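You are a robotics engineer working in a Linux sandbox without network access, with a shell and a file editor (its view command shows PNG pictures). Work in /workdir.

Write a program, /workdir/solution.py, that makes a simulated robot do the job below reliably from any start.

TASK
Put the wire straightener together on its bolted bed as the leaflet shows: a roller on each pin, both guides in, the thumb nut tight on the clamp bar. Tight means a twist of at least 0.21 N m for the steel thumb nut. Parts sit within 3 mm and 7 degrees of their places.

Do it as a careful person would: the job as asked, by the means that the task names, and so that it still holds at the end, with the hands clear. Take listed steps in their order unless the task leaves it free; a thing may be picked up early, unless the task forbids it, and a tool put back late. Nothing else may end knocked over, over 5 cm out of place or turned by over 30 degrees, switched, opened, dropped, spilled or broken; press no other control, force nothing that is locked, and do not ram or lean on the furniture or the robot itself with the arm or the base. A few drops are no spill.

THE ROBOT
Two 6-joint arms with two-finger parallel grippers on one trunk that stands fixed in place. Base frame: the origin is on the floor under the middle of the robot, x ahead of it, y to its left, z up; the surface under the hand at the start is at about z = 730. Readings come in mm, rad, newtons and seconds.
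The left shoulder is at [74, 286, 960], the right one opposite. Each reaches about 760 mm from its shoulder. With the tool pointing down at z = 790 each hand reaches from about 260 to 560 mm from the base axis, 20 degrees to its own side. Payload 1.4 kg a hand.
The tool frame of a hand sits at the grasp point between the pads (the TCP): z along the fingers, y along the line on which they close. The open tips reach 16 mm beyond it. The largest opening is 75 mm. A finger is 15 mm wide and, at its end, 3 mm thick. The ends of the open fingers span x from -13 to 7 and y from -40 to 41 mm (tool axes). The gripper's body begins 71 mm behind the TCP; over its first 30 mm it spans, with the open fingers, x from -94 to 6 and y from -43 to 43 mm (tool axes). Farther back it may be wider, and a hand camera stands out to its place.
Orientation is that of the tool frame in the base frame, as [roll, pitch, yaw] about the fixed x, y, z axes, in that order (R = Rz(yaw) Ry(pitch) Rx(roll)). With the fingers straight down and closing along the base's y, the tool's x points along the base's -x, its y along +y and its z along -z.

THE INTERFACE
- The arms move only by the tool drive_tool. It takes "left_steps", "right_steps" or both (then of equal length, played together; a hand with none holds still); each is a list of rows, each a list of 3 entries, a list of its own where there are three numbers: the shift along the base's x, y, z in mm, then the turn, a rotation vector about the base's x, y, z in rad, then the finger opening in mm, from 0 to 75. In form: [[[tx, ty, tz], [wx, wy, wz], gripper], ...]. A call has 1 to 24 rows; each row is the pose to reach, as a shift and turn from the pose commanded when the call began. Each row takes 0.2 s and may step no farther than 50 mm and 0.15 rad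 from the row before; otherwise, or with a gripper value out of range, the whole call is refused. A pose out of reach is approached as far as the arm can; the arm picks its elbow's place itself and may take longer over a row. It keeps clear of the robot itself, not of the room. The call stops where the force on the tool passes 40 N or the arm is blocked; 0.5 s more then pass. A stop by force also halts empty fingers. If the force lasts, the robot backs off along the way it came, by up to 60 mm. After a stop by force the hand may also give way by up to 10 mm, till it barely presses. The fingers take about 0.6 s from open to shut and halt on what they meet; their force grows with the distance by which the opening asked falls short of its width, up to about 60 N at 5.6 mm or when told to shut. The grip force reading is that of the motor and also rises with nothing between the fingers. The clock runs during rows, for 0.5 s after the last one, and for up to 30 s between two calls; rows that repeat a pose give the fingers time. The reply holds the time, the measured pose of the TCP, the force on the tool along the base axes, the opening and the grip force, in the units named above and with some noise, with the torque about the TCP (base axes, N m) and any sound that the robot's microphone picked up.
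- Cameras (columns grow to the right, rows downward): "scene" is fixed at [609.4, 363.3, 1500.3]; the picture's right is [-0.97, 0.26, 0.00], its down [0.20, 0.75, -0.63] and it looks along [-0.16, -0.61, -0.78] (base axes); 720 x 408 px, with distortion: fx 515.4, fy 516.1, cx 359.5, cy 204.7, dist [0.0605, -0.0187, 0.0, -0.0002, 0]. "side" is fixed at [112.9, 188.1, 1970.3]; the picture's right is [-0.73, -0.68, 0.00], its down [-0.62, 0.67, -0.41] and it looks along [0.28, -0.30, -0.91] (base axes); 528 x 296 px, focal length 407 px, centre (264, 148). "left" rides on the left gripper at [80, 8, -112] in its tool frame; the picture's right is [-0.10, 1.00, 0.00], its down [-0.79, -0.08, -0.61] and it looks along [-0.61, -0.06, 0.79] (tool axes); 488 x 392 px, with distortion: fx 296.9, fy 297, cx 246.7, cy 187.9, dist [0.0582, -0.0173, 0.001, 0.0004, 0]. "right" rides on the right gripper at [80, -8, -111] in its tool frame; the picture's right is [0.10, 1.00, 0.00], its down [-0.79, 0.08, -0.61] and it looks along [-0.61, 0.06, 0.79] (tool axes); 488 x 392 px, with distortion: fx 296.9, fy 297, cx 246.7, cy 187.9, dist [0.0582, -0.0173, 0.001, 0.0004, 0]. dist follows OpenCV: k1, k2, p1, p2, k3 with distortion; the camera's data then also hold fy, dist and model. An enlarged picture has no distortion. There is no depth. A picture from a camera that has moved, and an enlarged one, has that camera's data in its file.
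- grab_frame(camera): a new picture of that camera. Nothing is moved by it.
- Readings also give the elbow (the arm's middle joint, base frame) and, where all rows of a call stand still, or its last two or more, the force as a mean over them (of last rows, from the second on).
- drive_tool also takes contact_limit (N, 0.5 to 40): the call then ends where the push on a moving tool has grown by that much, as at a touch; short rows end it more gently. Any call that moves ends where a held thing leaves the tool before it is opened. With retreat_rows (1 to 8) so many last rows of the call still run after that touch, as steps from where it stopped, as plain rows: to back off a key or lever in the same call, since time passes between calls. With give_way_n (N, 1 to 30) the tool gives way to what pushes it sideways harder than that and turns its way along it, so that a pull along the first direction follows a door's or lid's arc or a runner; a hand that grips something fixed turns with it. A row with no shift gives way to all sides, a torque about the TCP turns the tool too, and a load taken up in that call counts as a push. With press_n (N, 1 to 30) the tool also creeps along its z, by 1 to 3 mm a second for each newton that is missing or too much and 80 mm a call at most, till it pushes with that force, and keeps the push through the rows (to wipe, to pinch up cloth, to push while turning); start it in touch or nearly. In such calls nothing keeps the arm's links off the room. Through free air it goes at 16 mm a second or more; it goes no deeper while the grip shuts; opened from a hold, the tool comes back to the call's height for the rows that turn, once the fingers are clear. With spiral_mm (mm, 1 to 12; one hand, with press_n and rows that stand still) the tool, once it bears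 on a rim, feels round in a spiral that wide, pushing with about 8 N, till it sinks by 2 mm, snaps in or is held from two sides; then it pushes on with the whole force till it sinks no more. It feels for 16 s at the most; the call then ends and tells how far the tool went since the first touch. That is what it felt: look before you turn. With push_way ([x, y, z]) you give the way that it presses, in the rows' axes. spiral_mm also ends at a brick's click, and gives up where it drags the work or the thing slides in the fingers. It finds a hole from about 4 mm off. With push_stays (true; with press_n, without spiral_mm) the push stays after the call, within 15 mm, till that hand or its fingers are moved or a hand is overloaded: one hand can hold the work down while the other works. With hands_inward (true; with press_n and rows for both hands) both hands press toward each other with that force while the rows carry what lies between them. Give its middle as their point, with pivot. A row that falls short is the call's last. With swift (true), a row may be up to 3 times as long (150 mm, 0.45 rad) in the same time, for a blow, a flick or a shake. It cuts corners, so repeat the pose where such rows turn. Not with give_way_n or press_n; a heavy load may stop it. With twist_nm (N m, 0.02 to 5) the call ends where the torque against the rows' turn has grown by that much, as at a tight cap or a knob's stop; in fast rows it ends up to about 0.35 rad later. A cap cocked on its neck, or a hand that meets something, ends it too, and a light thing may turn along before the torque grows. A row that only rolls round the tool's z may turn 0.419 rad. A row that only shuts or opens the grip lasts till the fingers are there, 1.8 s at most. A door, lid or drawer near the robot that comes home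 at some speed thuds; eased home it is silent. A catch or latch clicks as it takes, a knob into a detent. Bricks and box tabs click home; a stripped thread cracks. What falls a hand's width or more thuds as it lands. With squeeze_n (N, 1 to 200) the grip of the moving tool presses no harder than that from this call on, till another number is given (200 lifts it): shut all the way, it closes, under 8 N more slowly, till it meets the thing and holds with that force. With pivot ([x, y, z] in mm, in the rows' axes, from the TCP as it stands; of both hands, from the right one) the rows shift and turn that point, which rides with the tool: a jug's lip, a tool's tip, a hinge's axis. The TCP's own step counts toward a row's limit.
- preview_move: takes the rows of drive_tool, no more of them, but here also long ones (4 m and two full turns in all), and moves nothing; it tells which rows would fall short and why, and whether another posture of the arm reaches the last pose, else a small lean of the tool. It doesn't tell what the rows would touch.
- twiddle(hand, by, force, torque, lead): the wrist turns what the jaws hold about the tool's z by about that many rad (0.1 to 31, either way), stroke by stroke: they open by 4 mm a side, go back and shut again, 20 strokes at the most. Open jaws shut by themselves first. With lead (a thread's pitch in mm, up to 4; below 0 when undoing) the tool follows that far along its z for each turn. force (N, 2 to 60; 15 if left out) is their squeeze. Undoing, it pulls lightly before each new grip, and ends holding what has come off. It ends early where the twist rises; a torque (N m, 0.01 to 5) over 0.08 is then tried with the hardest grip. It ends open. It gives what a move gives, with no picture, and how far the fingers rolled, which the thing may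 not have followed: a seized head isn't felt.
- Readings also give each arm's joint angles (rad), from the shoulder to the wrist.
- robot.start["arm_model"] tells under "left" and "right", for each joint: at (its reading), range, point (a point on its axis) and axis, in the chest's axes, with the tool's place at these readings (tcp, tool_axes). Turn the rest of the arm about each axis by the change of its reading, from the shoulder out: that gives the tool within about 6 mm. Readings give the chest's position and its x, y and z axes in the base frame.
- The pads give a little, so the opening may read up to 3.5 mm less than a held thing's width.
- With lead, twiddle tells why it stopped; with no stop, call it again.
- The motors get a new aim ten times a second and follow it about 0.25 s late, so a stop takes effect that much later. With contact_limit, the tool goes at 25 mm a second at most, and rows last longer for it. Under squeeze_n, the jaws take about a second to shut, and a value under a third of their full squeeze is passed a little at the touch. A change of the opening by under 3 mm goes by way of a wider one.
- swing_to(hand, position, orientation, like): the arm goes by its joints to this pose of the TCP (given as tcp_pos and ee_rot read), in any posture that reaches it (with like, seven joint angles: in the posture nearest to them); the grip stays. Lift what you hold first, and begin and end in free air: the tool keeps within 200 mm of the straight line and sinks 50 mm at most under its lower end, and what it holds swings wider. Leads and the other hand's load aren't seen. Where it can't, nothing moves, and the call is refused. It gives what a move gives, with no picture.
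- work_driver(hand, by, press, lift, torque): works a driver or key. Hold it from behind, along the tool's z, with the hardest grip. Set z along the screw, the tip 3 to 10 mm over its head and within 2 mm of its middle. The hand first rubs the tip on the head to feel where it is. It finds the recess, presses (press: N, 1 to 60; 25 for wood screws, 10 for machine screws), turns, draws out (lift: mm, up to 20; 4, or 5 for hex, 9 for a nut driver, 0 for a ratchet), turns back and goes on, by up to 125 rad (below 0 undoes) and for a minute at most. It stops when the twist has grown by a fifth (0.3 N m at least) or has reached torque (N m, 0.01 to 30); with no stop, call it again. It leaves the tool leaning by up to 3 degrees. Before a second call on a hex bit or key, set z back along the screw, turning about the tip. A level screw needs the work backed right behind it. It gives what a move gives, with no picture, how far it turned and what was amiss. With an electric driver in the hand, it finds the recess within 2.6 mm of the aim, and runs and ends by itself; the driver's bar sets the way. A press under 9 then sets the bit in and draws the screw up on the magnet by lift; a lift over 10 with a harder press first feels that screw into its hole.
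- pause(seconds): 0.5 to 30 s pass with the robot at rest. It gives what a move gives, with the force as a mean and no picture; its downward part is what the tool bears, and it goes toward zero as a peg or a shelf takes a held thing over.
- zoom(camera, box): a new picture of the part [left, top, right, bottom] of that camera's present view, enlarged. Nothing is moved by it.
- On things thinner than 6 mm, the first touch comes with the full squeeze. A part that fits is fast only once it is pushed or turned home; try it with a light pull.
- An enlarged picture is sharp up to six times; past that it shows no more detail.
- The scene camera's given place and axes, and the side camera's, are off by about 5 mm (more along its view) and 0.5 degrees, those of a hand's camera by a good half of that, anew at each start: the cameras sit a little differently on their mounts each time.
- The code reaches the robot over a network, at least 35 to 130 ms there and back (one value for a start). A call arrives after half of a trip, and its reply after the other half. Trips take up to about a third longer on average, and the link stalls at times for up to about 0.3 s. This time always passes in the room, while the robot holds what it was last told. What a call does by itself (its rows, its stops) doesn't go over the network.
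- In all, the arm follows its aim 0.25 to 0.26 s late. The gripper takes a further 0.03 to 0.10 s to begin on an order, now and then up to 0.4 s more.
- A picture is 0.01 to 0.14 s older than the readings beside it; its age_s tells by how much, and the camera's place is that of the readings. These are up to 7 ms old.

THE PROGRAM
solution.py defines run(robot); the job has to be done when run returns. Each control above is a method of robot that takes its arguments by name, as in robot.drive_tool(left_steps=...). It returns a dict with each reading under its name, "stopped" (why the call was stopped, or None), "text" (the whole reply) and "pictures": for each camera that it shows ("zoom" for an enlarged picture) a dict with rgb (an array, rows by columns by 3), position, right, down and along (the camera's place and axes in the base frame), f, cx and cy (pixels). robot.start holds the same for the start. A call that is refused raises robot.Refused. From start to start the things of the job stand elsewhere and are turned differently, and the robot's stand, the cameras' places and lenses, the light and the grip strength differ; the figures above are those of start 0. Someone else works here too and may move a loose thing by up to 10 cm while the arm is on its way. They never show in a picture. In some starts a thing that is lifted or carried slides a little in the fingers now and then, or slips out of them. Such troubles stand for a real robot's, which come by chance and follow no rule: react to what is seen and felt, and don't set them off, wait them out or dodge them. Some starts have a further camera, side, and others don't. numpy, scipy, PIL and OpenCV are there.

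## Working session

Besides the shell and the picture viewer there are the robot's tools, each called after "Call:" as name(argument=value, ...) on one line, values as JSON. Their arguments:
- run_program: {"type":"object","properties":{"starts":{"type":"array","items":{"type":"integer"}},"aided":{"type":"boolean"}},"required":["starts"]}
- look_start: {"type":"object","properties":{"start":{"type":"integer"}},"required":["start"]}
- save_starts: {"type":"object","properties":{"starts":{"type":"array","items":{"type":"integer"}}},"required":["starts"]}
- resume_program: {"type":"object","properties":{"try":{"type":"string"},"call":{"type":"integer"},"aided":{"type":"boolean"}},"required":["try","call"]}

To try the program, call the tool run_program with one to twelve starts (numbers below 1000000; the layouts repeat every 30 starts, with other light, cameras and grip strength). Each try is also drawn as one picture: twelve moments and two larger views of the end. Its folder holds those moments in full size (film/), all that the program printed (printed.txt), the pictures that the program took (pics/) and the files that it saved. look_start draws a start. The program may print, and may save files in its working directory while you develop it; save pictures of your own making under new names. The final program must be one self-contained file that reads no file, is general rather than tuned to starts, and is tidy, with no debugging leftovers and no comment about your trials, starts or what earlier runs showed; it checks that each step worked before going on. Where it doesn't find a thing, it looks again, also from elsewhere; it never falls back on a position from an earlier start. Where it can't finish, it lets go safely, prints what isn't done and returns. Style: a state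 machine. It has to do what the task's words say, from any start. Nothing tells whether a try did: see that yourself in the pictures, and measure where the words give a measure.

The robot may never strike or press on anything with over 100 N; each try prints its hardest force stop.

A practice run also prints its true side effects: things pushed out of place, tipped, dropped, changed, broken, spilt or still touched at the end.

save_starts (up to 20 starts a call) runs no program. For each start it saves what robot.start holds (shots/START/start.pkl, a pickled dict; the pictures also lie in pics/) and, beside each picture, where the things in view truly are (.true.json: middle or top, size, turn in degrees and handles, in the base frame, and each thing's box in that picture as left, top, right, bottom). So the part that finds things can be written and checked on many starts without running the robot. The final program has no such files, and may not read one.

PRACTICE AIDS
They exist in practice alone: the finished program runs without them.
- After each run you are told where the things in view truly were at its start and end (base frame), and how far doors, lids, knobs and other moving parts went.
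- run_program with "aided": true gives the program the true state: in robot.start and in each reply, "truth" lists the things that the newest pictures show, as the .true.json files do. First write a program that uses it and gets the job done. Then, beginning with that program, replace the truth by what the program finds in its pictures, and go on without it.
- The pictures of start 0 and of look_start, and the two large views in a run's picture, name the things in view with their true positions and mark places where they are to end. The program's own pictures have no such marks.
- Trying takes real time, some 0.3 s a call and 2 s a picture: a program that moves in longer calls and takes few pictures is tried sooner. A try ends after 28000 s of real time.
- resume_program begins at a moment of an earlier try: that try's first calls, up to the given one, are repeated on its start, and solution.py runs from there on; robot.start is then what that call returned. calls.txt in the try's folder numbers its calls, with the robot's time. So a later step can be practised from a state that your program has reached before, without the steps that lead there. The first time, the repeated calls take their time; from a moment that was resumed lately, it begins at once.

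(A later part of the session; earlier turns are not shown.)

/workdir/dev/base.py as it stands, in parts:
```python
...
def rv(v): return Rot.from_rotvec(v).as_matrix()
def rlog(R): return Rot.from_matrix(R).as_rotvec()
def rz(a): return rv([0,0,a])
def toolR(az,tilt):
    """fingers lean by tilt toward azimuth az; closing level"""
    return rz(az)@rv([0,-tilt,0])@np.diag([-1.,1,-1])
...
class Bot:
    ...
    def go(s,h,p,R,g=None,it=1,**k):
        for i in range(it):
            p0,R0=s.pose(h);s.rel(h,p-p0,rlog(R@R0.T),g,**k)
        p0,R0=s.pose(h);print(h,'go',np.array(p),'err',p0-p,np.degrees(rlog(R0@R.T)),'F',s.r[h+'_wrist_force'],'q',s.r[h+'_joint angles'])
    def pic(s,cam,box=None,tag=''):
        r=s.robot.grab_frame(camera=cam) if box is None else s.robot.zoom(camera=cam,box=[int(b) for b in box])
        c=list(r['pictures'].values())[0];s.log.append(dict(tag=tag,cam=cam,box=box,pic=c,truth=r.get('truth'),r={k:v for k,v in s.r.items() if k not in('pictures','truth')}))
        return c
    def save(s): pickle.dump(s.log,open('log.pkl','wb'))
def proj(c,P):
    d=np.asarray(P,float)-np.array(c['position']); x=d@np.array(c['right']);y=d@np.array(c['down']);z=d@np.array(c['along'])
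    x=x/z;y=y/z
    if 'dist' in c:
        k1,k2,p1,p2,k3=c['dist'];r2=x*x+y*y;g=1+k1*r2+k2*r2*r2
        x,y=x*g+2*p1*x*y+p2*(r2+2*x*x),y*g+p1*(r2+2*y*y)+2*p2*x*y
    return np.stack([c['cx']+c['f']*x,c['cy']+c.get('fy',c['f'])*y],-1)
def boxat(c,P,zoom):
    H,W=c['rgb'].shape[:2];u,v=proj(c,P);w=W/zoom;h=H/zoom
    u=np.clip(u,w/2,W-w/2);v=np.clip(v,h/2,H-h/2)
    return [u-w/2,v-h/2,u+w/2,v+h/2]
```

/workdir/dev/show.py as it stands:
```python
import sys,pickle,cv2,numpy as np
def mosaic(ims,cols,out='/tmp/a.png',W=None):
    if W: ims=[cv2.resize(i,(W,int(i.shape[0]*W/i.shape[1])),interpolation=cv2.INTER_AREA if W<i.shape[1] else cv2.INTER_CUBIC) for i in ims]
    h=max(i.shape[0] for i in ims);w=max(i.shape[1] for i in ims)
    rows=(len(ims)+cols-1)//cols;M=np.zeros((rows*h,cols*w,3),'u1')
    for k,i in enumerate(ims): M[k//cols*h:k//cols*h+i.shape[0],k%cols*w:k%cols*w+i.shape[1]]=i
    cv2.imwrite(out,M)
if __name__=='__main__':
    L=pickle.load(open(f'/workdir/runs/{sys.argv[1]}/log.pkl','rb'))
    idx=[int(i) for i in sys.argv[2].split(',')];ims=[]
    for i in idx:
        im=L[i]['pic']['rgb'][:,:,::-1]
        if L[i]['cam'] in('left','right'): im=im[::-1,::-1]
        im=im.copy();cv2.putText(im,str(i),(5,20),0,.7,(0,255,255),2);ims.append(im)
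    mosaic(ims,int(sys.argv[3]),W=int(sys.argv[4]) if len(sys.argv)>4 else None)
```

View /tmp/a.png

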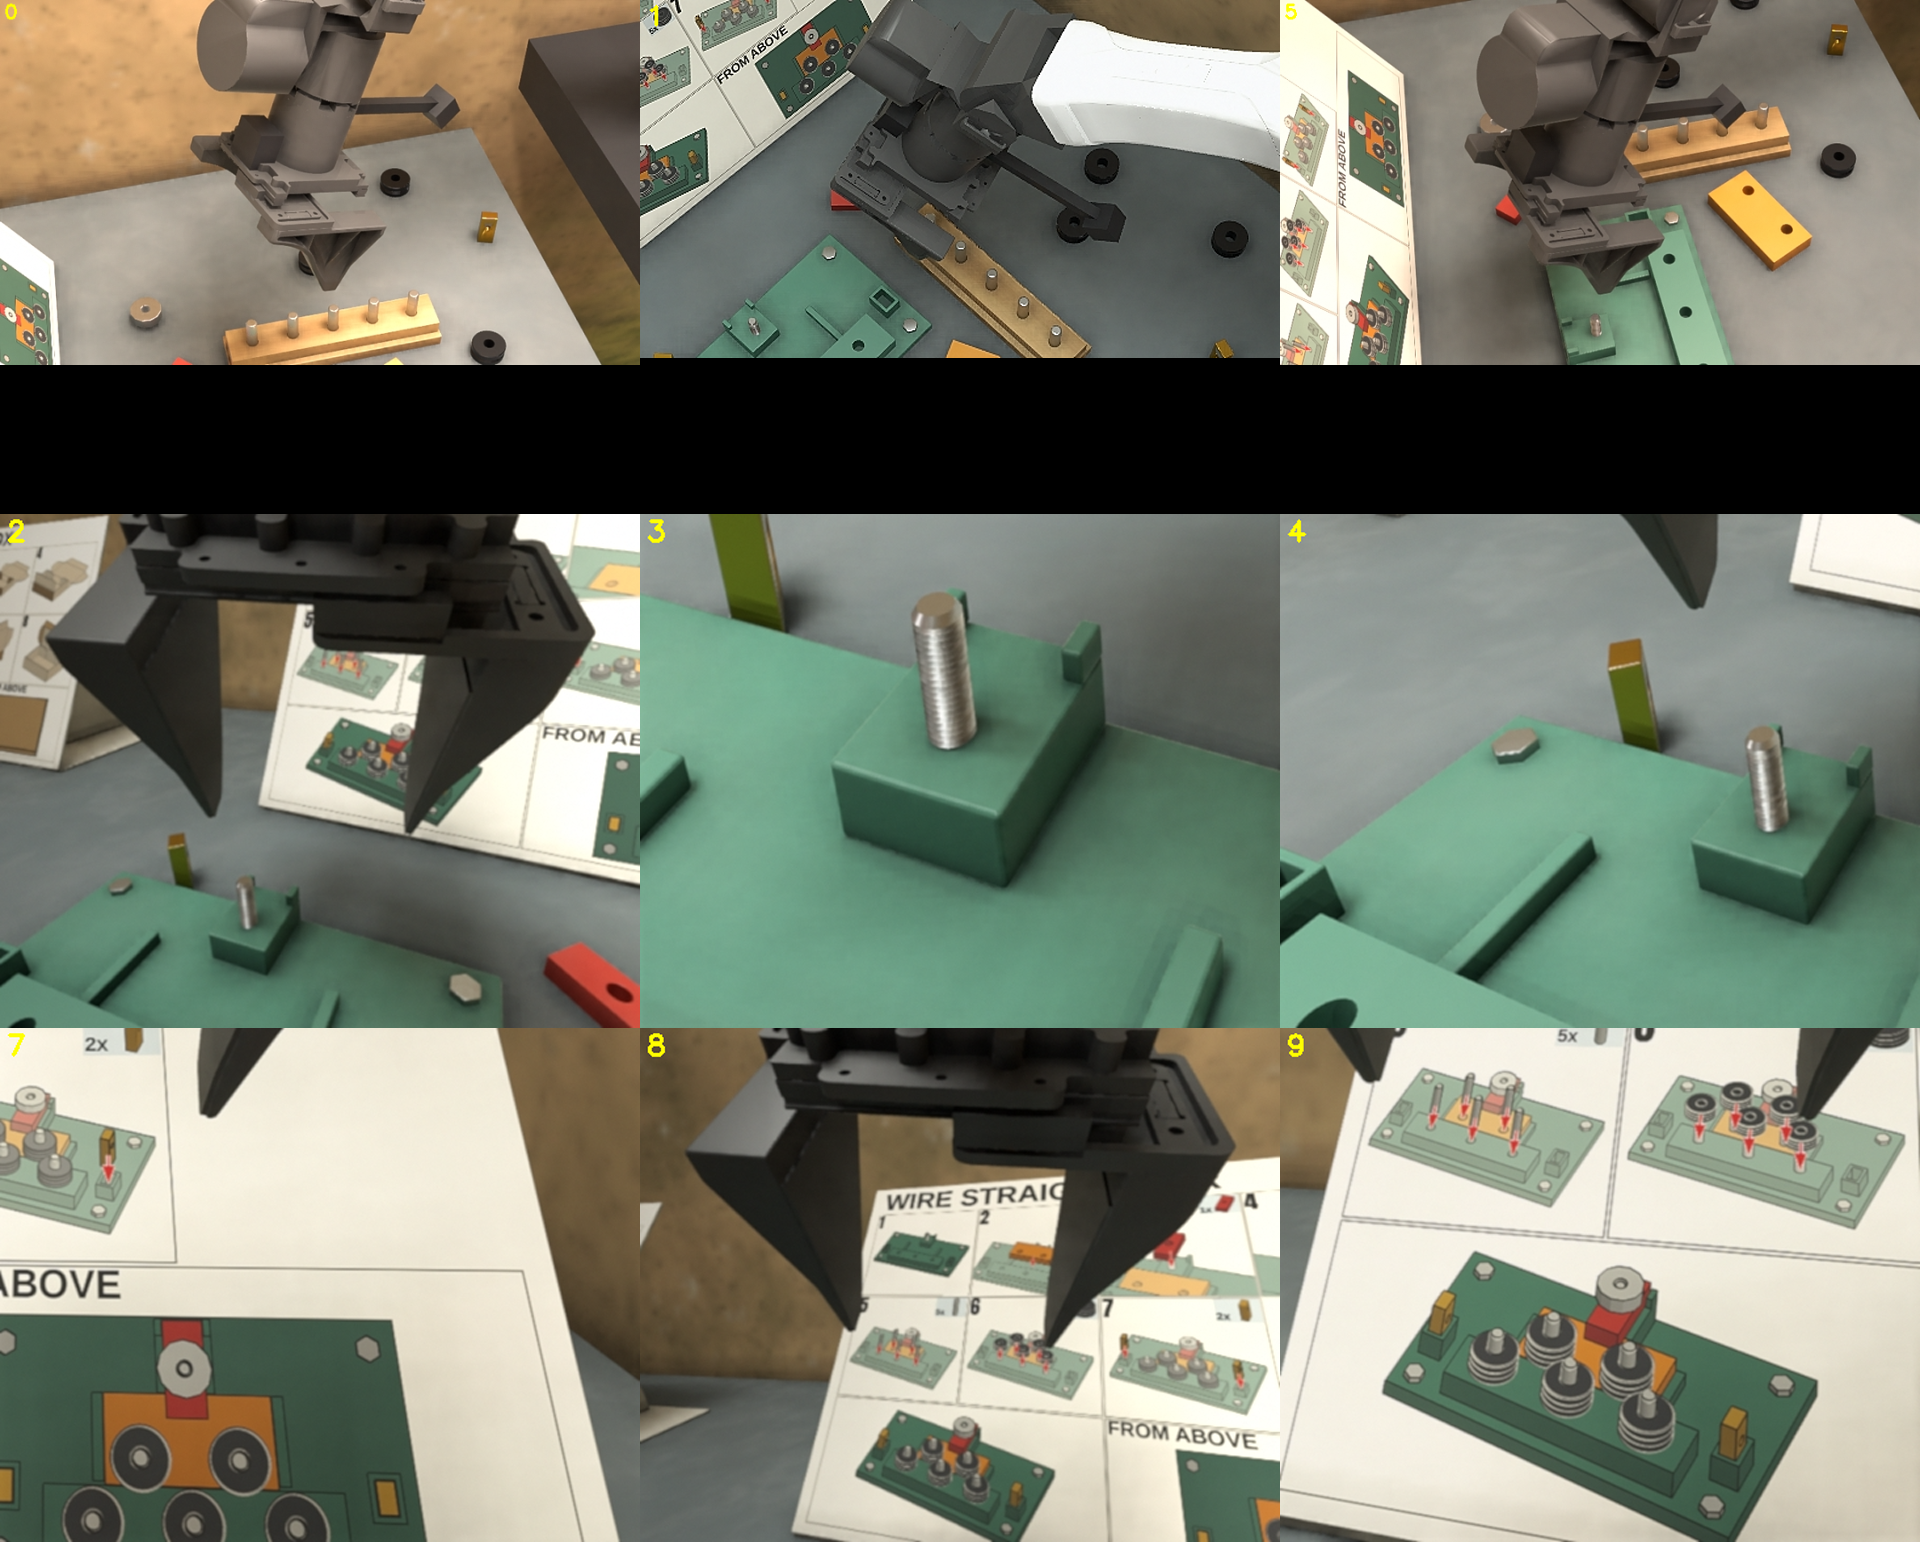

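```bash
cd /workdir/dev; cat > e2.py <<'E'
def run(robot):
    b=Bot(robot);D=np.radians
    sc=robot.start['pictures']['scene']
    b.go('left',np.array([250,380,1000.]),toolR(0,0))
    for P in ([520,-25,745],):
        b.pic('scene',boxat(sc,P,2.6),'bed')
    for P in ([520,-90,745],[520,40,745],[392,-102,738],[438,-193,760],[595,-220,737],[250,-284,745],[326,96,737]):
        b.pic('scene',boxat(sc,P,6),'z6')
    b.go('right',np.array([500,-100,900.]),toolR(D(10),D(12)),it=2)
    c=b.pic('right',None,'bed')
    for P in ([520,-90,745],[520,30,745],[392,-102,738],[480,-193,760]):
        b.pic('right',boxat(c,P,2.5),'bed')
    b.go('right',np.array([520,-10,830.]),toolR(D(20),D(15)),it=2)
    c=b.pic('right',None,'bed')
    for P in ([480,-25,755],[560,-25,755],[490,70,745]):
        b.pic('right',boxat(c,P,3),'bed')
    b.go('right',np.array([590,-240,860.]),toolR(D(0),D(42)),it=2)
    c=b.pic('right',None,'leaf')
    b.pic('right',boxat(c,[715,-250,780],2.0),'leaf')
    b.pic('right',boxat(c,[603,-267,737],6),'nut')
    b.go('right',np.array([620,-200,1000.]),toolR(D(0),D(45)),it=2)
    c=b.pic('right',None,'leaf')
    b.pic('right',boxat(c,[820,-130,920],3),'leaf')
    b.pic('right',boxat(c,[820,-260,920],3),'leaf')
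    b.go('right',np.array([300,-330,860.]),toolR(D(-20),D(0)),it=2)
    c=b.pic('right',None,'guide')
    b.pic('right',boxat(c,[249,-284,748],3),'guide')
    b.pic('right',boxat(c,[316,-381,737],5),'roller')
    b.go('left',np.array([480,90,880.]),toolR(D(-45),D(15)),it=2)
    c=b.pic('left',None,'bed')
    for P in ([520,-60,745],[520,40,745],[595,54,748]):
        b.pic('left',boxat(c,P,3),'bed')
    b.save()
E
cat base.py e2.py > ../solution.py
```

```text
(no output)
```

Call:
run_program(starts=[0])

```text
start 0: the program ran to its end; ended at 26 s after 43 calls; force stops 0; side effects: none; picture: runs/006_start0/film.png
truly, at the start (base frame, mm): slide block middle [392.0, -102.0, 738.0], turned -67.0 degrees; axle pin middle [362.0, -192.0, 763.0], turned -91.0 degrees; grooved roller middle [326.0, 96.0, 737.0], turned -173.0 degrees; axle pin middle [400.0, -193.0, 763.0], turned -91.0 degrees; grooved roller middle [299.0, -147.0, 737.0], turned 178.0 degrees; axle pin middle [438.0, -193.0, 763.0], turned -91.0 degrees; grooved roller middle [429.0, -295.0, 737.0], turned 151.0 degrees; axle pin middle [476.0, -194.0, 763.0], turned -91.0 degrees; grooved roller middle [316.0, -381.0, 737.0], turned -77.0 degrees; axle pin middle [514.0, -195.0, 763.0], turned -91.0 degrees; grooved roller middle [450.0, -358.0, 737.0], turned -98.0 degrees; wire guide middle [249.0, -284.0, 748.0], turned 70.0 degrees; wire guide middle [595.0, 54.0, 748.0], turned -50.0 degrees; clamp bar middle [593.0, -180.0, 736.0], turned -46.0 degrees; steel thumb nut middle [603.0, -267.0, 737.0], turned 159.0 degrees; pin rack middle [438.0, -193.0, 743.0], turned -91.0 degrees
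truly, at the end (base frame, mm): slide block middle [392.0, -102.0, 738.0], turned -67.0 degrees; axle pin middle [362.0, -192.0, 763.0], turned -91.0 degrees; grooved roller middle [326.0, 96.0, 737.0], turned -173.0 degrees; axle pin middle [400.0, -193.0, 763.0], turned -91.0 degrees; grooved roller middle [299.0, -147.0, 737.0], turned 178.0 degrees; axle pin middle [438.0, -193.0, 763.0], turned -91.0 degrees; grooved roller middle [429.0, -295.0, 737.0], turned 151.0 degrees; axle pin middle [476.0, -194.0, 763.0], turned -91.0 degrees; grooved roller middle [316.0, -381.0, 737.0], turned -77.0 degrees; axle pin middle [514.0, -195.0, 763.0], turned -91.0 degrees; grooved roller middle [450.0, -358.0, 737.0], turned -98.0 degrees; wire guide middle [249.0, -284.0, 748.0], turned 70.0 degrees; wire guide middle [595.0, 54.0, 748.0], turned -50.0 degrees; clamp bar middle [593.0, -180.0, 736.0], turned -46.0 degrees; steel thumb nut middle [603.0, -267.0, 737.0], turned 159.0 degrees; pin rack middle [438.0, -193.0, 743.0], turned -91.0 degrees
left go [ 250.  380. 1000.] err [-0.7  0.2 -1.9] [ 0.32 -0.28  1.3 ] F [-2.3, -0.5, -0.7] q [-0.333, -0.099, 0.0, 1.847, 1.388, 1.574, -0.311]
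right go [ 500. -100.  900.] err [ 4.4  1.7 -0.3] [ 0.11 -0.48 -0.11] F [-3.2, -2.3, -1.2] q [0.422, 0.906, 0.0, 0.82, 1.203, 1.623, 0.244]
  ! None ["right hand out of reach, approached as far as the arm can: row 1 (row 1: the arm can't take that pose from this posture; short by 6.0 mm and 0.0 rad)"]
right go [520. -10. 830.] err [-0.2  5.4 -1. ] [ 0.36 -0.73  0.11] F [-1.0, -0.5, 1.2] q [0.572, 1.333, 0.0, 0.276, 1.262, 1.628, 0.213]
right go [ 590. -240.  860.] err [ 3.9 -0.4  2.5] [-0.02 -0.69  0.19] F [4.2, 0.8, -1.1] q [0.129, 0.637, 0.0, 1.595, 0.169, 1.656, 0.094]
right go [ 620. -200. 1000.] err [-4.3  0.4 -3. ] [-0.27  1.11 -0.06] F [-4.6, -0.2, -1.4] q [0.211, 0.661, 0.0, 1.018, 0.709, 1.723, 0.152]
right go [ 300. -330.  860.] err [-1.7 -0.3 -0.7] [-0.06  0.45  0.03] F [0.2, 0.7, -1.5] q [-0.159, 0.166, 0.0, 2.145, 0.838, 1.573, 0.188]
left go [480.  90. 880.] err [ 1.1 -0.6 -0.4] [-0.07 -0.19 -0.45] F [-3.8, 1.9, -0.3] q [0.464, 0.752, 0.0, 1.173, 0.963, 1.489, -0.319]
```

```bash
cd /workdir/dev; ls ../runs; python3 show.py 006_start0 18,19,21,22,24,25,29,15,14 3 600
```

```text
002_start0
003_start0
005_start0
006_start0
```

View /tmp/a.png

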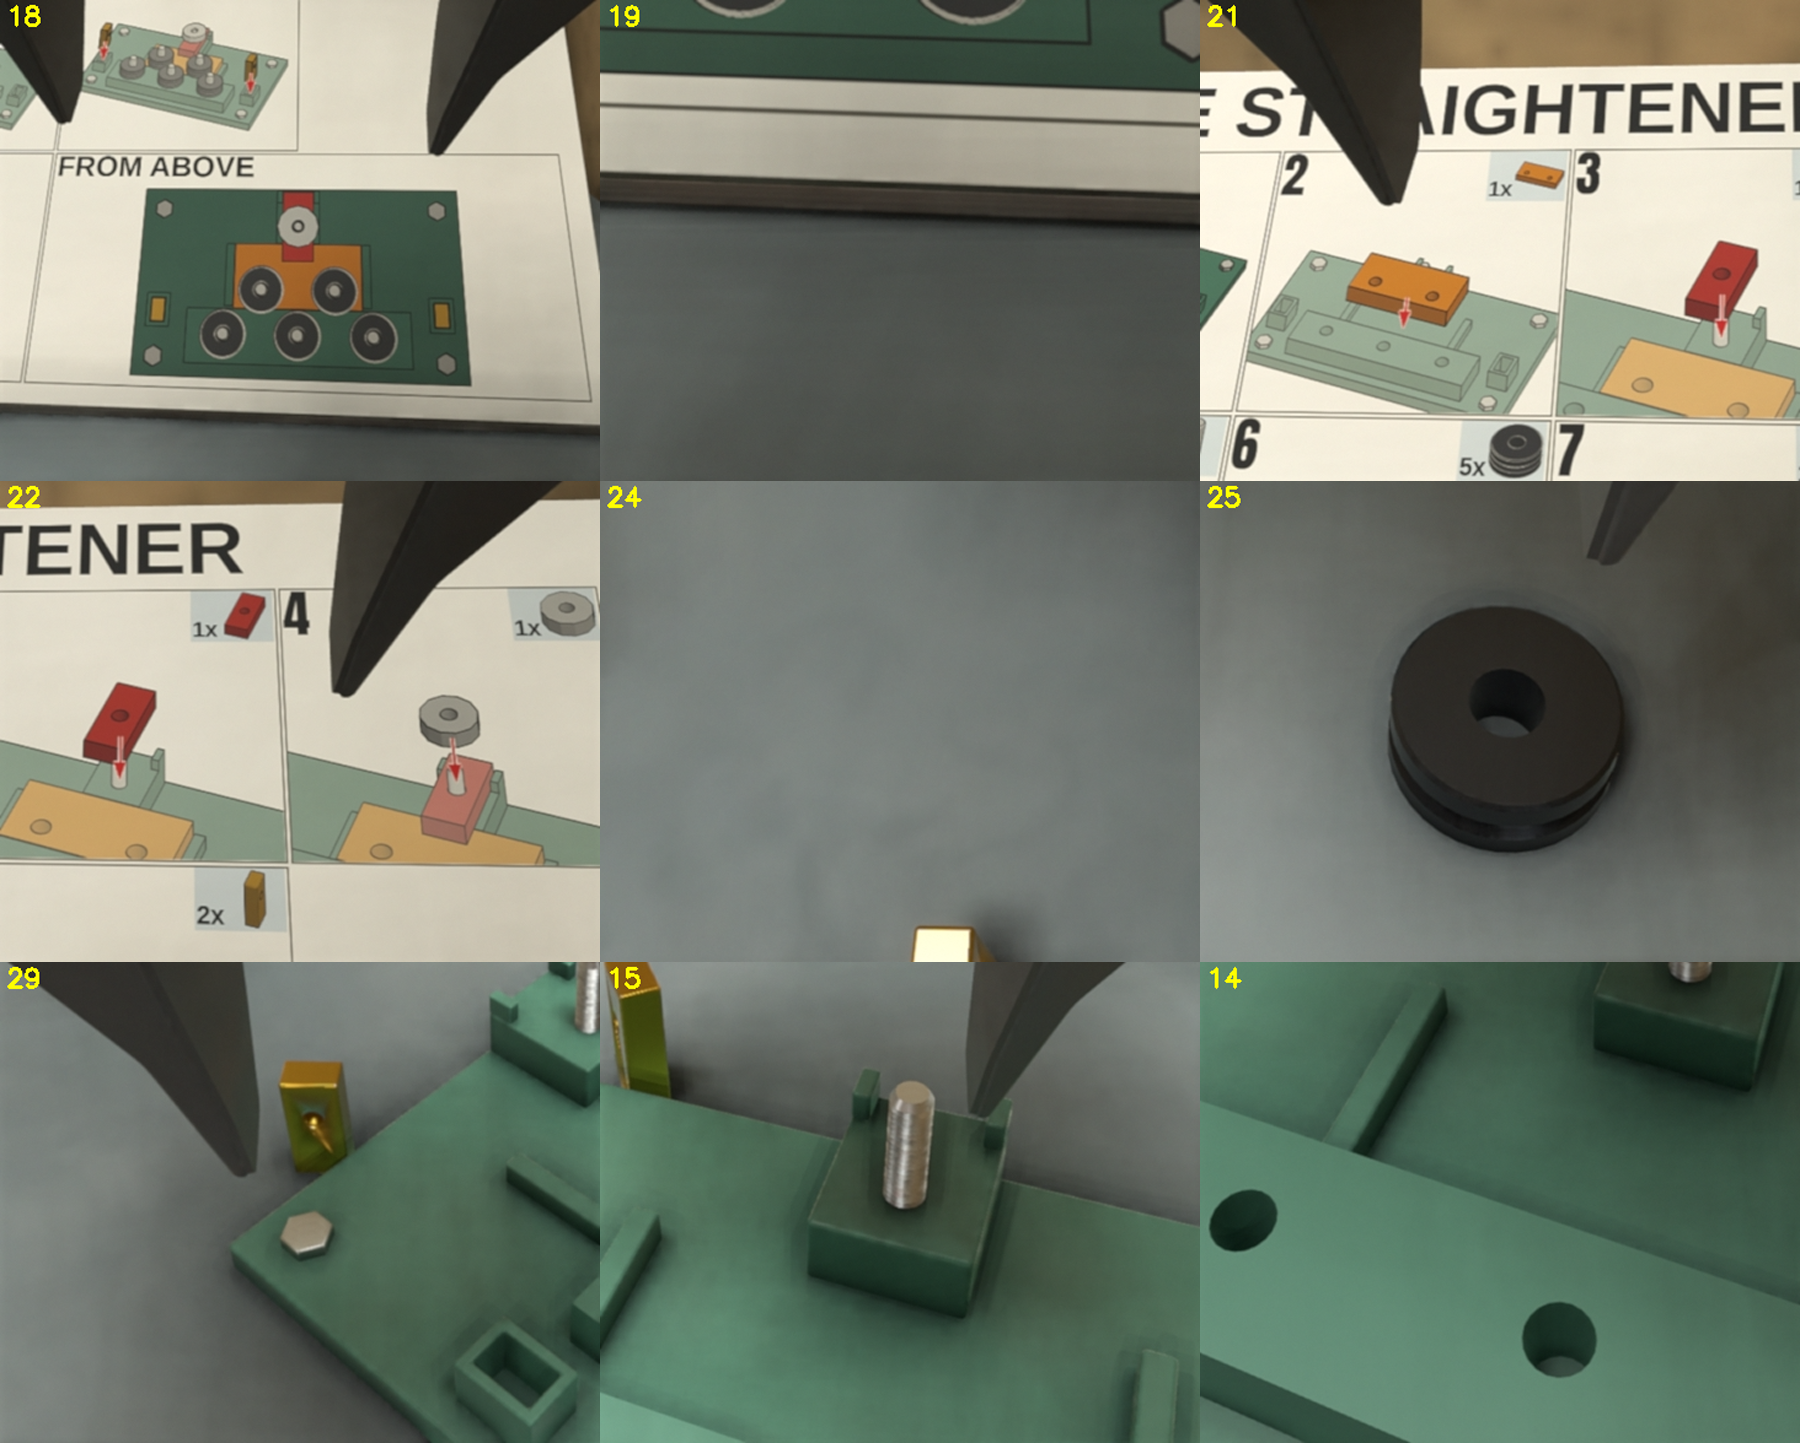

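```bash
cd /workdir/dev; cat > m1.py <<'E'
from base import *
from show import mosaic
L=pickle.load(open('../runs/006_start0/log.pkl','rb'))
def ortho(c,z,x0,x1,y0,y1,s):
    X,Y=np.meshgrid(np.arange(x1,x0,-1/s),np.arange(y1,y0,-1/s),indexing='ij')
    uv=proj(c,np.stack([X,Y,X*0+z],-1)).astype('f4')
    im=cv2.remap(c['rgb'][:,:,::-1].copy(),uv[...,0],uv[...,1],cv2.INTER_CUBIC)
    for x in range(x0,x1,10): cv2.line(im,(0,int((x1-x)*s)),(8,int((x1-x)*s)),(0,255,255)); cv2.putText(im,str(x),(10,int((x1-x)*s)+4),0,.35,(0,255,255))
    for y in range(y0,y1,20): cv2.line(im,(int((y1-y)*s),0),(int((y1-y)*s),8),(0,255,255));cv2.putText(im,str(y),(int((y1-y)*s)-10,20),0,.35,(0,255,255))
    return im
im=L[18]['pic']['rgb'][::-1,::-1,::-1].copy()
k=488/600
src=np.float32([[147,188.5],[456.5,191],[471.5,386],[130,375]])*k
s=4
dst=np.float32([[0,0],[232,0],[232,130],[0,130]])*s+20
pl=cv2.warpPerspective(im,cv2.getPerspectiveTransform(src,dst),(980,570),flags=cv2.INTER_CUBIC)
mosaic([pl,ortho(L[0]['pic'],738,440,600,-160,100,3.8),cv2.resize(L[1]['pic']['rgb'][:,:,::-1],None,fx=1.37,fy=1.37),cv2.resize(L[2]['pic']['rgb'][:,:,::-1],None,fx=1.37,fy=1.37)],2)
E
python3 m1.py
```

```text
(no output)
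```

View /tmp/a.png

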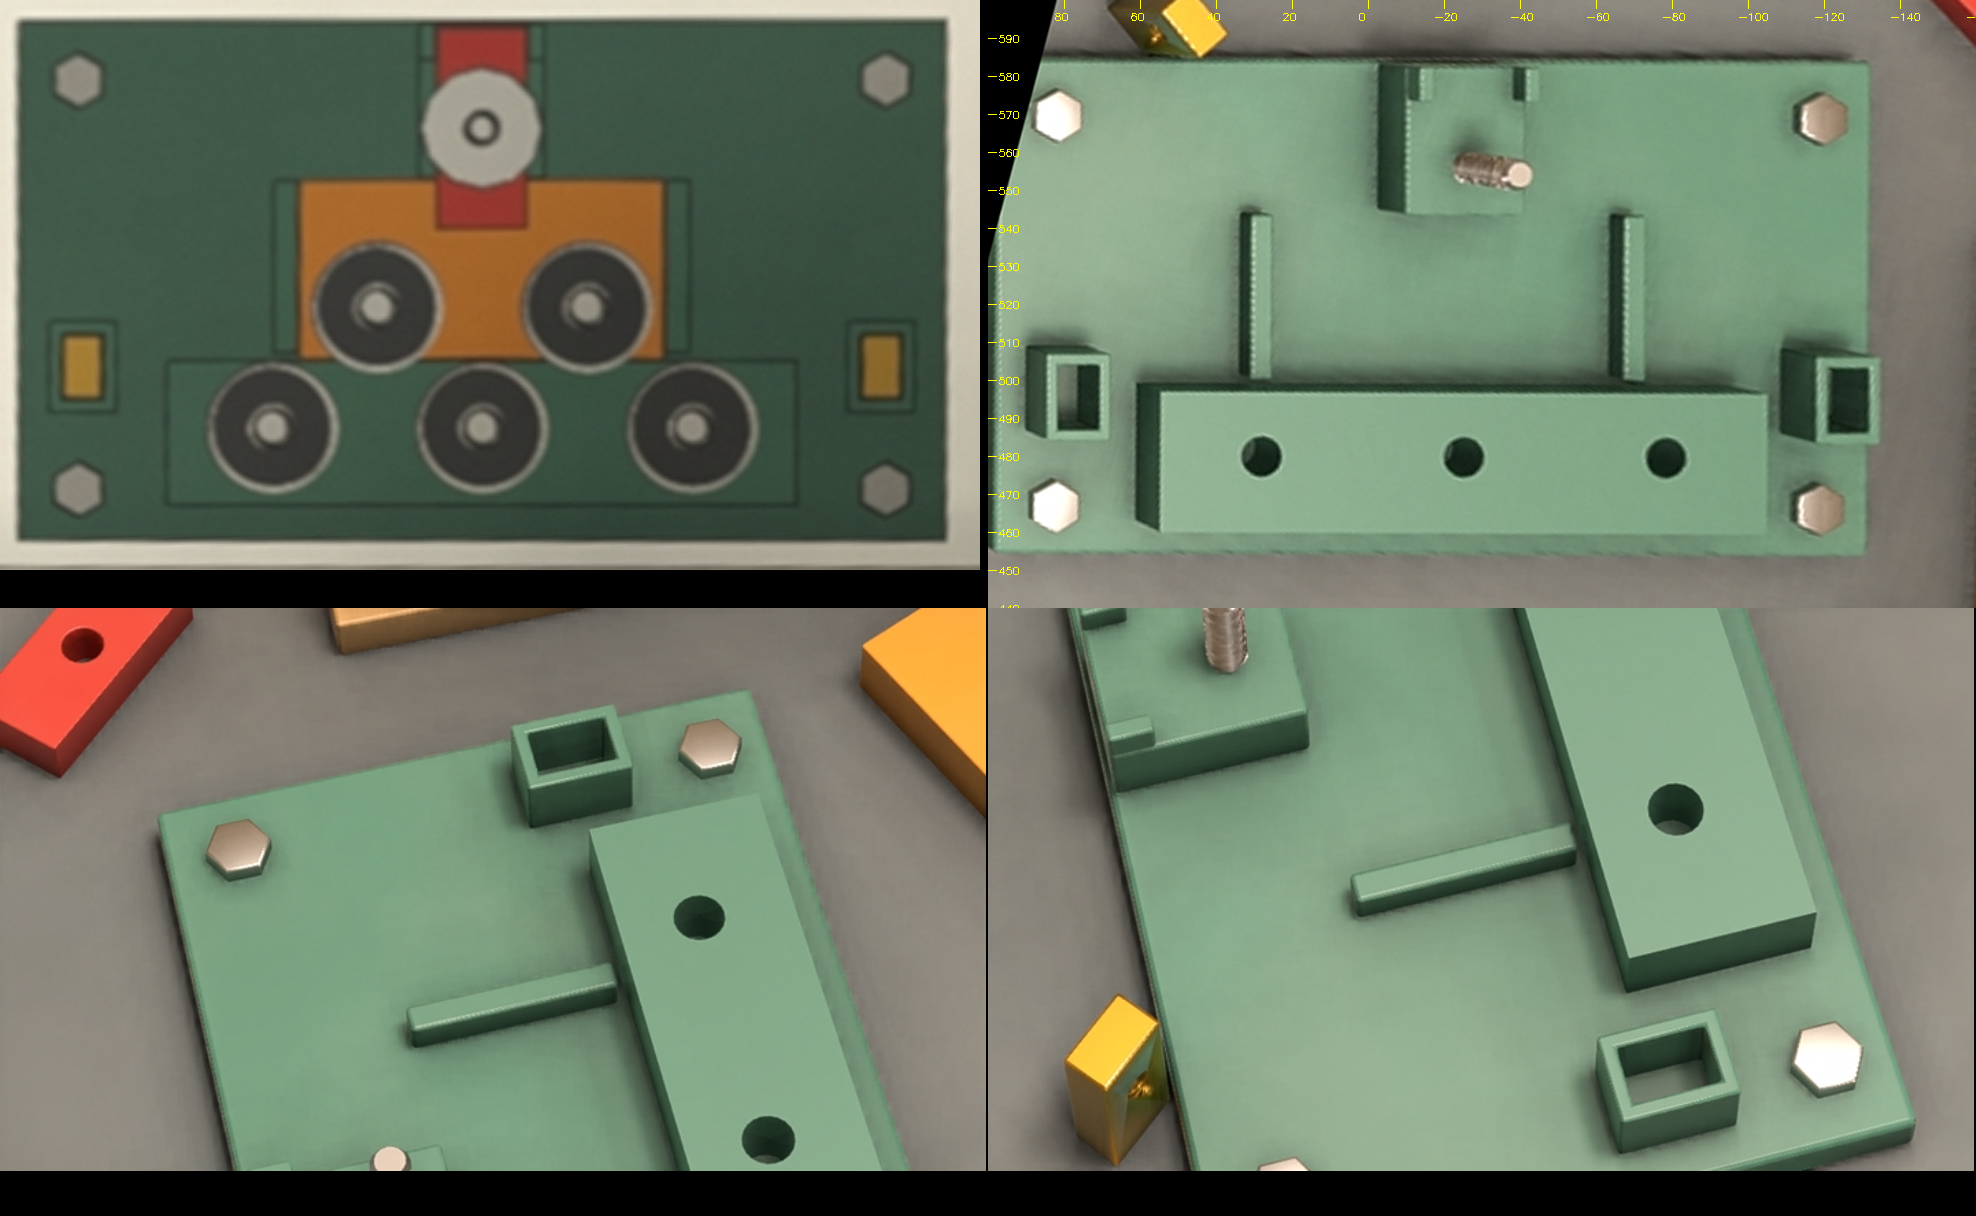

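```bash
cd /workdir/dev; cat > fit0.py <<'E'
from base import *
def T(R=None,p=None):
    M=np.eye(4)
    if R is not None:M[:3,:3]=R
    if p is not None:M[:3,3]=p
    return M
inv=np.linalg.inv
def ap(M,P): return np.asarray(P,float)@M[:3,:3].T+M[:3,3]
def camT(c):
    R=np.array([c['right'],c['down'],c['along']]).T;u,_,v=np.linalg.svd(R);return T(u@v,c['position'])
def pix(c,Q):
    x=Q[...,0]/Q[...,2];y=Q[...,1]/Q[...,2]
    if 'dist' in c:
        k1,k2,p1,p2,k3=c['dist'];r2=np.minimum(x*x+y*y,2);g=1+k1*r2+k2*r2*r2
        x,y=x*g+2*p1*x*y+p2*(r2+2*x*x),y*g+p1*(r2+2*y*y)+2*p2*x*y
    return np.stack([c['cx']+c['f']*x,c['cy']+c.get('fy',c['f'])*y],-1)
class Model:
    def __init__(s,step=2.5,like=None):
        s.P=[];s.Tn=[];s.boxes=[];s.cyls=[];s.step=step;s.ns=[];s.like=like;s.tag=[];s.cur=''
    def n(s,n):
        n=s.like.ns[len(s.ns)] if s.like else max(2,int(n));s.ns.append(n);s.tag+=[s.cur]*n;return n
    def line(s,a,b):
        a=np.array(a,float);b=np.array(b,float);L=np.linalg.norm(b-a);n=s.n(L/s.step)
        s.P.append(a+(b-a)*((np.arange(n)+.5)/n)[:,None]);s.Tn.append(np.tile((b-a)/L,(n,1)))
    def rect(s,x0,x1,y0,y1,z):
        C=[(x0,y0,z),(x1,y0,z),(x1,y1,z),(x0,y1,z)]
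        for i in range(4):s.line(C[i],C[(i+1)%4])
    def box(s,x0,x1,y0,y1,z0,z1):
        y0,y1=sorted((y0,y1))
        s.boxes.append(((x0,y0,z0),(x1,y1,z1)));s.rect(x0,x1,y0,y1,z1);s.rect(x0,x1,y0,y1,z0)
        for x in(x0,x1):
            for y in(y0,y1):s.line((x,y,z0),(x,y,z1))
    def circle(s,x,y,z,r,k=2):
        n=s.n(k*6.28*r/s.step);a=np.arange(n)/n*2*np.pi
        s.P.append(np.c_[x+r*np.cos(a),y+r*np.sin(a),z+0*a]);s.Tn.append(np.c_[-np.sin(a),np.cos(a),0*a])
    def side(s,x,y,z0,z1,r,eye):
        d=np.array([eye[0]-x,eye[1]-y]);L=np.linalg.norm(d);a=np.arctan2(d[1],d[0]);b=np.arccos(min(1,r/L))
        for k in(a+b,a-b):s.line((x+r*np.cos(k),y+r*np.sin(k),z0),(x+r*np.cos(k),y+r*np.sin(k),z1))
    def done(s): s.P=np.vstack(s.P);s.Tn=np.vstack(s.Tn);s.tag=np.array(s.tag);return s
    def hidden(s,eye,P,e=.15):
        d=eye-P;h=np.zeros(len(P),bool);d=np.where(abs(d)<1e-9,1e-9,d)
        for lo,hi in s.boxes:
            a=(np.array(lo)+e-P)/d;b=(np.array(hi)-e-P)/d
            t0=np.minimum(a,b).max(1);t1=np.maximum(a,b).min(1);h|=(t1>np.maximum(t0,0))&(t0<1)
        for x,y,z0,z1,r in s.cyls:
            o=P[:,:2]-(x,y);A=(d[:,:2]**2).sum(1);B=(o*d[:,:2]).sum(1);C=(o*o).sum(1)-(r-e)**2;D=B*B-A*C;q=np.sqrt(np.maximum(D,0))
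            a=(z0+e-P[:,2])/d[:,2];b=(z1-e-P[:,2])/d[:,2]
            t0=np.maximum((-B-q)/A,np.minimum(a,b));t1=np.minimum((-B+q)/A,np.maximum(a,b));h|=(D>0)&(t1>np.maximum(t0,0))
        return h
def prep(c,sig=.8):
    if '_g' not in c: c['_g']=cv2.GaussianBlur(np.sqrt(c['rgb'].astype('f4')/255),(0,0),sig)
    return c['_g']
def search(c,uv,nr,rng,thr=.006):
    g=prep(c);ts=np.arange(-rng-1,rng+1.01,.5);tg=np.c_[-nr[:,1],nr[:,0]];prof=0
    for k in(-1.5,0,1.5):
        q=(uv[:,None]+ts[None,:,None]*nr[:,None]+k*tg[:,None]).astype('f4')
        prof=prof+cv2.remap(g,q[...,0],q[...,1],cv2.INTER_CUBIC,borderMode=cv2.BORDER_REPLICATE)/3
    d=np.linalg.norm(prof[:,2:]-prof[:,:-2],axis=2)/1.732;ts=ts[1:-1]
    w=d*np.exp(-.5*(ts/rng)**2*1.5);pk=np.zeros_like(d,bool);pk[:,1:-1]=(d[:,1:-1]>=d[:,2:])&(d[:,1:-1]>d[:,:-2])
    w=np.where(pk,w,0);i=np.clip(w.argmax(1),1,len(ts)-2);k=np.arange(len(uv))
    a,b,cc=d[k,i-1],d[k,i],d[k,i+1];off=ts[i]+.25*np.clip((a-cc)/np.minimum(a-2*b+cc,-1e-9),-1,1)
    return off,np.where(w[k,i]>0,b,0)
def samples(c,M,m):
    eye=inv(M)[:3,3];Q=ap(M,m.P);uv=pix(c,Q);H,W=c['rgb'].shape[:2]
    ok=(Q[:,2]>10)&(uv[:,0]>4)&(uv[:,0]<W-5)&(uv[:,1]>4)&(uv[:,1]<H-5)&~m.hidden(eye,m.P)
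    t=pix(c,ap(M,m.P+.1*m.Tn))-uv;t/=np.linalg.norm(t,axis=1)[:,None]+1e-12
    return ok,uv,np.c_[-t[:,1],t[:,0]]
def step(M,x,ctr):
    R=rv(x[3:]);return T(R,ctr-R@ctr+x[:3])@M
def refine(c,M,mk,ranges):
    for rng in ranges:
        m=mk(inv(M)[:3,3]);ok,uv,nr=samples(c,M,m);P=m.P[ok];uv=uv[ok];nr=nr[ok]
        off,st=search(c,uv,nr,rng);tgt=uv+off[:,None]*nr;ctr=ap(M,P).mean(0)
        for it in range(4):
            f=lambda x:((pix(c,ap(step(M,x,ctr),P))-tgt)*nr).sum(1)
            r=f(np.zeros(6));J=np.array([(f(np.eye(6)[i]*e)-r)/e for i,e in enumerate([.01]*3+[1e-4]*3)]).T
            w=np.minimum(st/.02,1)/(1+(r/max(.5,rng/4))**2)
            M=step(M,-np.linalg.solve(J.T@(J*w[:,None])+np.diag([.01]*3+[30]*3),J.T@(w*r)),ctr)
    return M,np.mean((abs(r)<1)&(st>.005))
def coarse(c,M,mk,rng=50):
    g=prep(c);gx=cv2.Sobel(g,-1,1,0);gy=cv2.Sobel(g,-1,0,1)
    maps=[cv2.GaussianBlur(np.minimum(np.linalg.norm(gx*np.cos(a)+gy*np.sin(a),axis=2),.4),(0,0),2) for a in np.arange(8)*np.pi/8]
    mean=sum(maps)/8;maps=[np.pad(m-mean,rng+1) for m in maps];best=(-1,)
    m=mk(inv(M)[:3,3]);ok,uv,nr=samples(c,M,m);ctr=ap(M,m.P[ok]).mean(0)
    for a in np.radians([-6,-4,-2,0,2,4,6]):
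      for dz in(-.03,0,.03):
        M2=step(M,np.r_[ctr*dz,ctr/np.linalg.norm(ctr)*a],ctr);ok,uv,nr=samples(c,M2,m);S=0
        for (u,v),k in zip(uv[ok].round().astype(int),np.round(np.arctan2(nr[ok,1],nr[ok,0])/np.pi*8).astype(int)%8):S=S+maps[k][v+1:v+2*rng+2,u+1:u+2*rng+2]
        j,i=np.unravel_index(S.argmax(),S.shape)
        if S.max()>best[0]:best=(S.max(),M2,i-rng,j-rng)
    _,M,du,dv=best
    return T(None,[du*ctr[2]/c['f'],dv*ctr[2]/c['f'],0])@M
def draw(c,M,m,k=1):
    im=cv2.resize(c['rgb'][:,:,::-1],None,fx=k,fy=k,interpolation=cv2.INTER_CUBIC).copy();ok,uv,nr=samples(c,M,m)
    for p in uv[ok]:cv2.circle(im,tuple((((p+.5)*k-.5)*16).astype(int)),12,(0,0,255),-1,cv2.LINE_AA,4)
    return im
BP=dict(hp=8,hr=24,rx0=-56,rx1=-20,ry=78,hx=-37,hy=52,hrad=5.4,px0=25.5,px1=65,py=15.5,hped=24,lx0=55,lx1=64,ly0=11.7,ly1=15.5,hl=30,sx=38,sr=4,hs=50,bx0=-18,bx1=25,by0=46,by1=51,hb=16,kx=-22,ky=99,ko=11.5,kw=8.5,ki=8.5,kj=5.5,hk=24,wx=65,wy=115,st=3)
def bed(eye,p=BP,like=None):
    m=Model(like=like);g=type('o',(),p)
    m.cur='plate';m.box(-g.wx,g.wx,-g.wy,g.wy,0,g.hp);m.cur='rail';m.box(g.rx0,g.rx1,-g.ry,g.ry,g.hp,g.hr);m.cur='ped';m.box(g.px0,g.px1,-g.py,g.py,g.hp,g.hped)
    m.cur='hole'
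    for y in(-g.hy,0,g.hy):m.circle(g.hx,y,g.hr,g.hrad)
    for k in(-1,1):
        m.cur='lug';m.box(g.lx0,g.lx1,k*g.ly0,k*g.ly1,g.hped,g.hl);m.cur='rib';m.box(g.bx0,g.bx1,k*g.by0,k*g.by1,g.hp,g.hb)
        m.cur='sock';m.box(g.kx-g.ko,g.kx+g.ko,k*g.ky-g.kw,k*g.ky+g.kw,g.hp,g.hk);m.rect(g.kx-g.ki,g.kx+g.ki,k*g.ky-g.kj,k*g.ky+g.kj,g.hk)
    m.cur='stud';m.side(g.sx,0,g.hped,g.hs-2,g.sr,eye);m.circle(g.sx,0,g.hs,g.st);m.cyls.append((g.sx,0,g.hped,g.hs-2,g.sr))
    return m.done()
E
cat > m2.py <<'E'
from fit0 import *
from show import mosaic
from scipy.optimize import least_squares
L=pickle.load(open('../runs/006_start0/log.pkl','rb'))
B=T(rz(-.005),[519,-16,730]);V=[];last={}
for i in [0,1,2,8,9,10,13,14,15,16,26,27,28,29]:
    c=L[i]['pic'];C=camT(c);key=tuple(c['position'].round())
    if key in last:M=last[key]
    else:M=coarse(c,inv(C)@B,bed)
    M,q=refine(c,M,bed,[10,8,6,4,3,3])
    last.setdefault(key,M);V.append([c,M]);W=C@M
    print(i,L[i]['cam'],round(q,2),W[:3,3],np.degrees(rlog(W[:3,:3])))
p=dict(BP);keys=[k for k in p if k!='wy']
for rng in (6,4,3,2,2):
    D=[]
    for c,M in V:
        m=bed(inv(M)[:3,3],p);ok,uv,nr=samples(c,M,m);off,st=search(c,uv[ok],nr[ok],rng)
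        D.append((m,ok,uv[ok]+off[:,None]*nr[ok],nr[ok],np.sqrt(np.minimum(st/.02,1)),ap(M,m.P[ok]).mean(0)))
    def f(x):
        pp=dict(p);pp.update({k:p[k]+x[i] for i,k in enumerate(keys)});out=[x[:len(keys)]*.1]
        for j,((c,M),(m,ok,tgt,nr,w,ctr)) in enumerate(zip(V,D)):
            xx=x[len(keys)+6*j:][:6];key=(j,x[:len(keys)].tobytes())
            if key not in cache:cache[key]=bed(inv(M)[:3,3],pp,m).P[ok]
            out.append(((pix(c,ap(step(M,xx,ctr),cache[key]))-tgt)*nr).sum(1)*w)
        return np.concatenate(out)
    cache={}
    x=least_squares(f,np.zeros(len(keys)+6*len(V)),loss='cauchy',f_scale=rng/4,x_scale='jac',max_nfev=5).x
    p.update({k:p[k]+x[i] for i,k in enumerate(keys)})
    for j,v in enumerate(V):v[1]=step(v[1],x[len(keys)+6*j:][:6],D[j][5])
print({k:round(float(v),2) for k,v in p.items()})
for c,M in V: W=camT(c)@M;print(W[:3,3],np.degrees(rlog(W[:3,:3])))
mosaic([draw(c,M,bed(inv(M)[:3,3],p),1.3) for c,M in [V[i] for i in (4,7,8,9,11,12)]],3)
E
time python3 m2.py
```

```text
0 scene 0.77 [519.28 -16.83 729.99] [ 0.05 -0.19 -0.26]
1 scene 0.72 [519.54 -15.   733.26] [ 0.99 -0.13 -0.18]
2 scene 0.72 [519.96 -14.8  734.29] [-0.05 -0.49 -0.22]
8 right 0.79 [521.87 -30.01 719.27] [-4.16  1.88  4.51]
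9 right 0.62 [521.43 -30.03 720.53] [-4.22  2.05  4.55]
10 right 0.69 [521.48 -30.05 720.59] [-4.66  1.96  4.33]
13 right 0.79 [530.19 -26.9  730.76] [-3.98  0.29  4.11]
14 right 0.3 [528.35 -26.24 726.83] [-0.13 -4.37  3.82]
15 right 0.75 [531.08 -26.99 730.85] [-3.67  0.02  4.23]
16 right 0.35 [522.52 -27.7  729.33] [-4.39 -4.89  0.31]
26 left 0.67 [529.9  -38.69 737.23] [-1.85 -4.18 -2.28]
27 left 0.54 [529.53 -37.76 738.68] [-1.44 -3.8  -2.2 ]
28 left 0.72 [529.18 -37.83 739.2 ] [-1.77 -3.46 -2.35]
29 left 0.61 [528.93 -37.82 739.84] [-1.91 -3.25 -2.5 ]
{'hp': 8.44, 'hr': 24.27, 'rx0': -56.16, 'rx1': -20.06, 'ry': 78.12, 'hx': -36.6, 'hy': 52.13, 'hrad': 5.03, 'px0': 26.05, 'px1': 64.22, 'py': 15.22, 'hped': 23.51, 'lx0': 55.45, 'lx1': 64.12, 'ly0': 11.83, 'ly1': 15.28, 'hl': 30.88, 'sx': 38.07, 'sr': 4.01, 'hs': 50.38, 'bx0': -17.84, 'bx1': 24.65, 'by0': 46.0, 'by1': 51.28, 'hb': 15.57, 'kx': -21.67, 'ky': 99.16, 'ko': 11.0, 'kw': 8.12, 'ki': 8.39, 'kj': 5.38, 'hk': 24.25, 'wx': 64.72, 'wy': 115.0, 'st': 2.96}
[519.46 -16.44 730.79] [ 0.14 -0.3  -0.27]
[520.04 -13.97 735.16] [ 1.11 -0.32 -0.35]
[520.02 -14.6  734.24] [ 0.2  -0.28 -0.21]
[521.73 -30.07 719.35] [-4.42  1.79  4.35]
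[521.46 -30.06 720.4 ] [-4.27  1.88  4.43]
[521.68 -30.09 720.17] [-4.64  1.73  4.33]
[530.28 -26.88 730.39] [-3.95  0.26  4.19]
[528.17 -26.28 727.11] [ 0.33 -4.38  3.67]
[530.74 -27.12 731.2 ] [-3.95  0.09  4.01]
[523.08 -27.77 728.69] [-4.28 -4.28  0.74]
[529.09 -37.67 738.16] [-1.54 -3.7  -2.22]
[529.76 -38.3  738.01] [-1.54 -3.76 -2.25]
[529.36 -37.79 738.89] [-1.64 -3.56 -2.22]
[528.8  -37.63 739.83] [-1.76 -3.36 -2.38]
real	0m28.944s
user	0m33.350s
sys	0m0.344s
```

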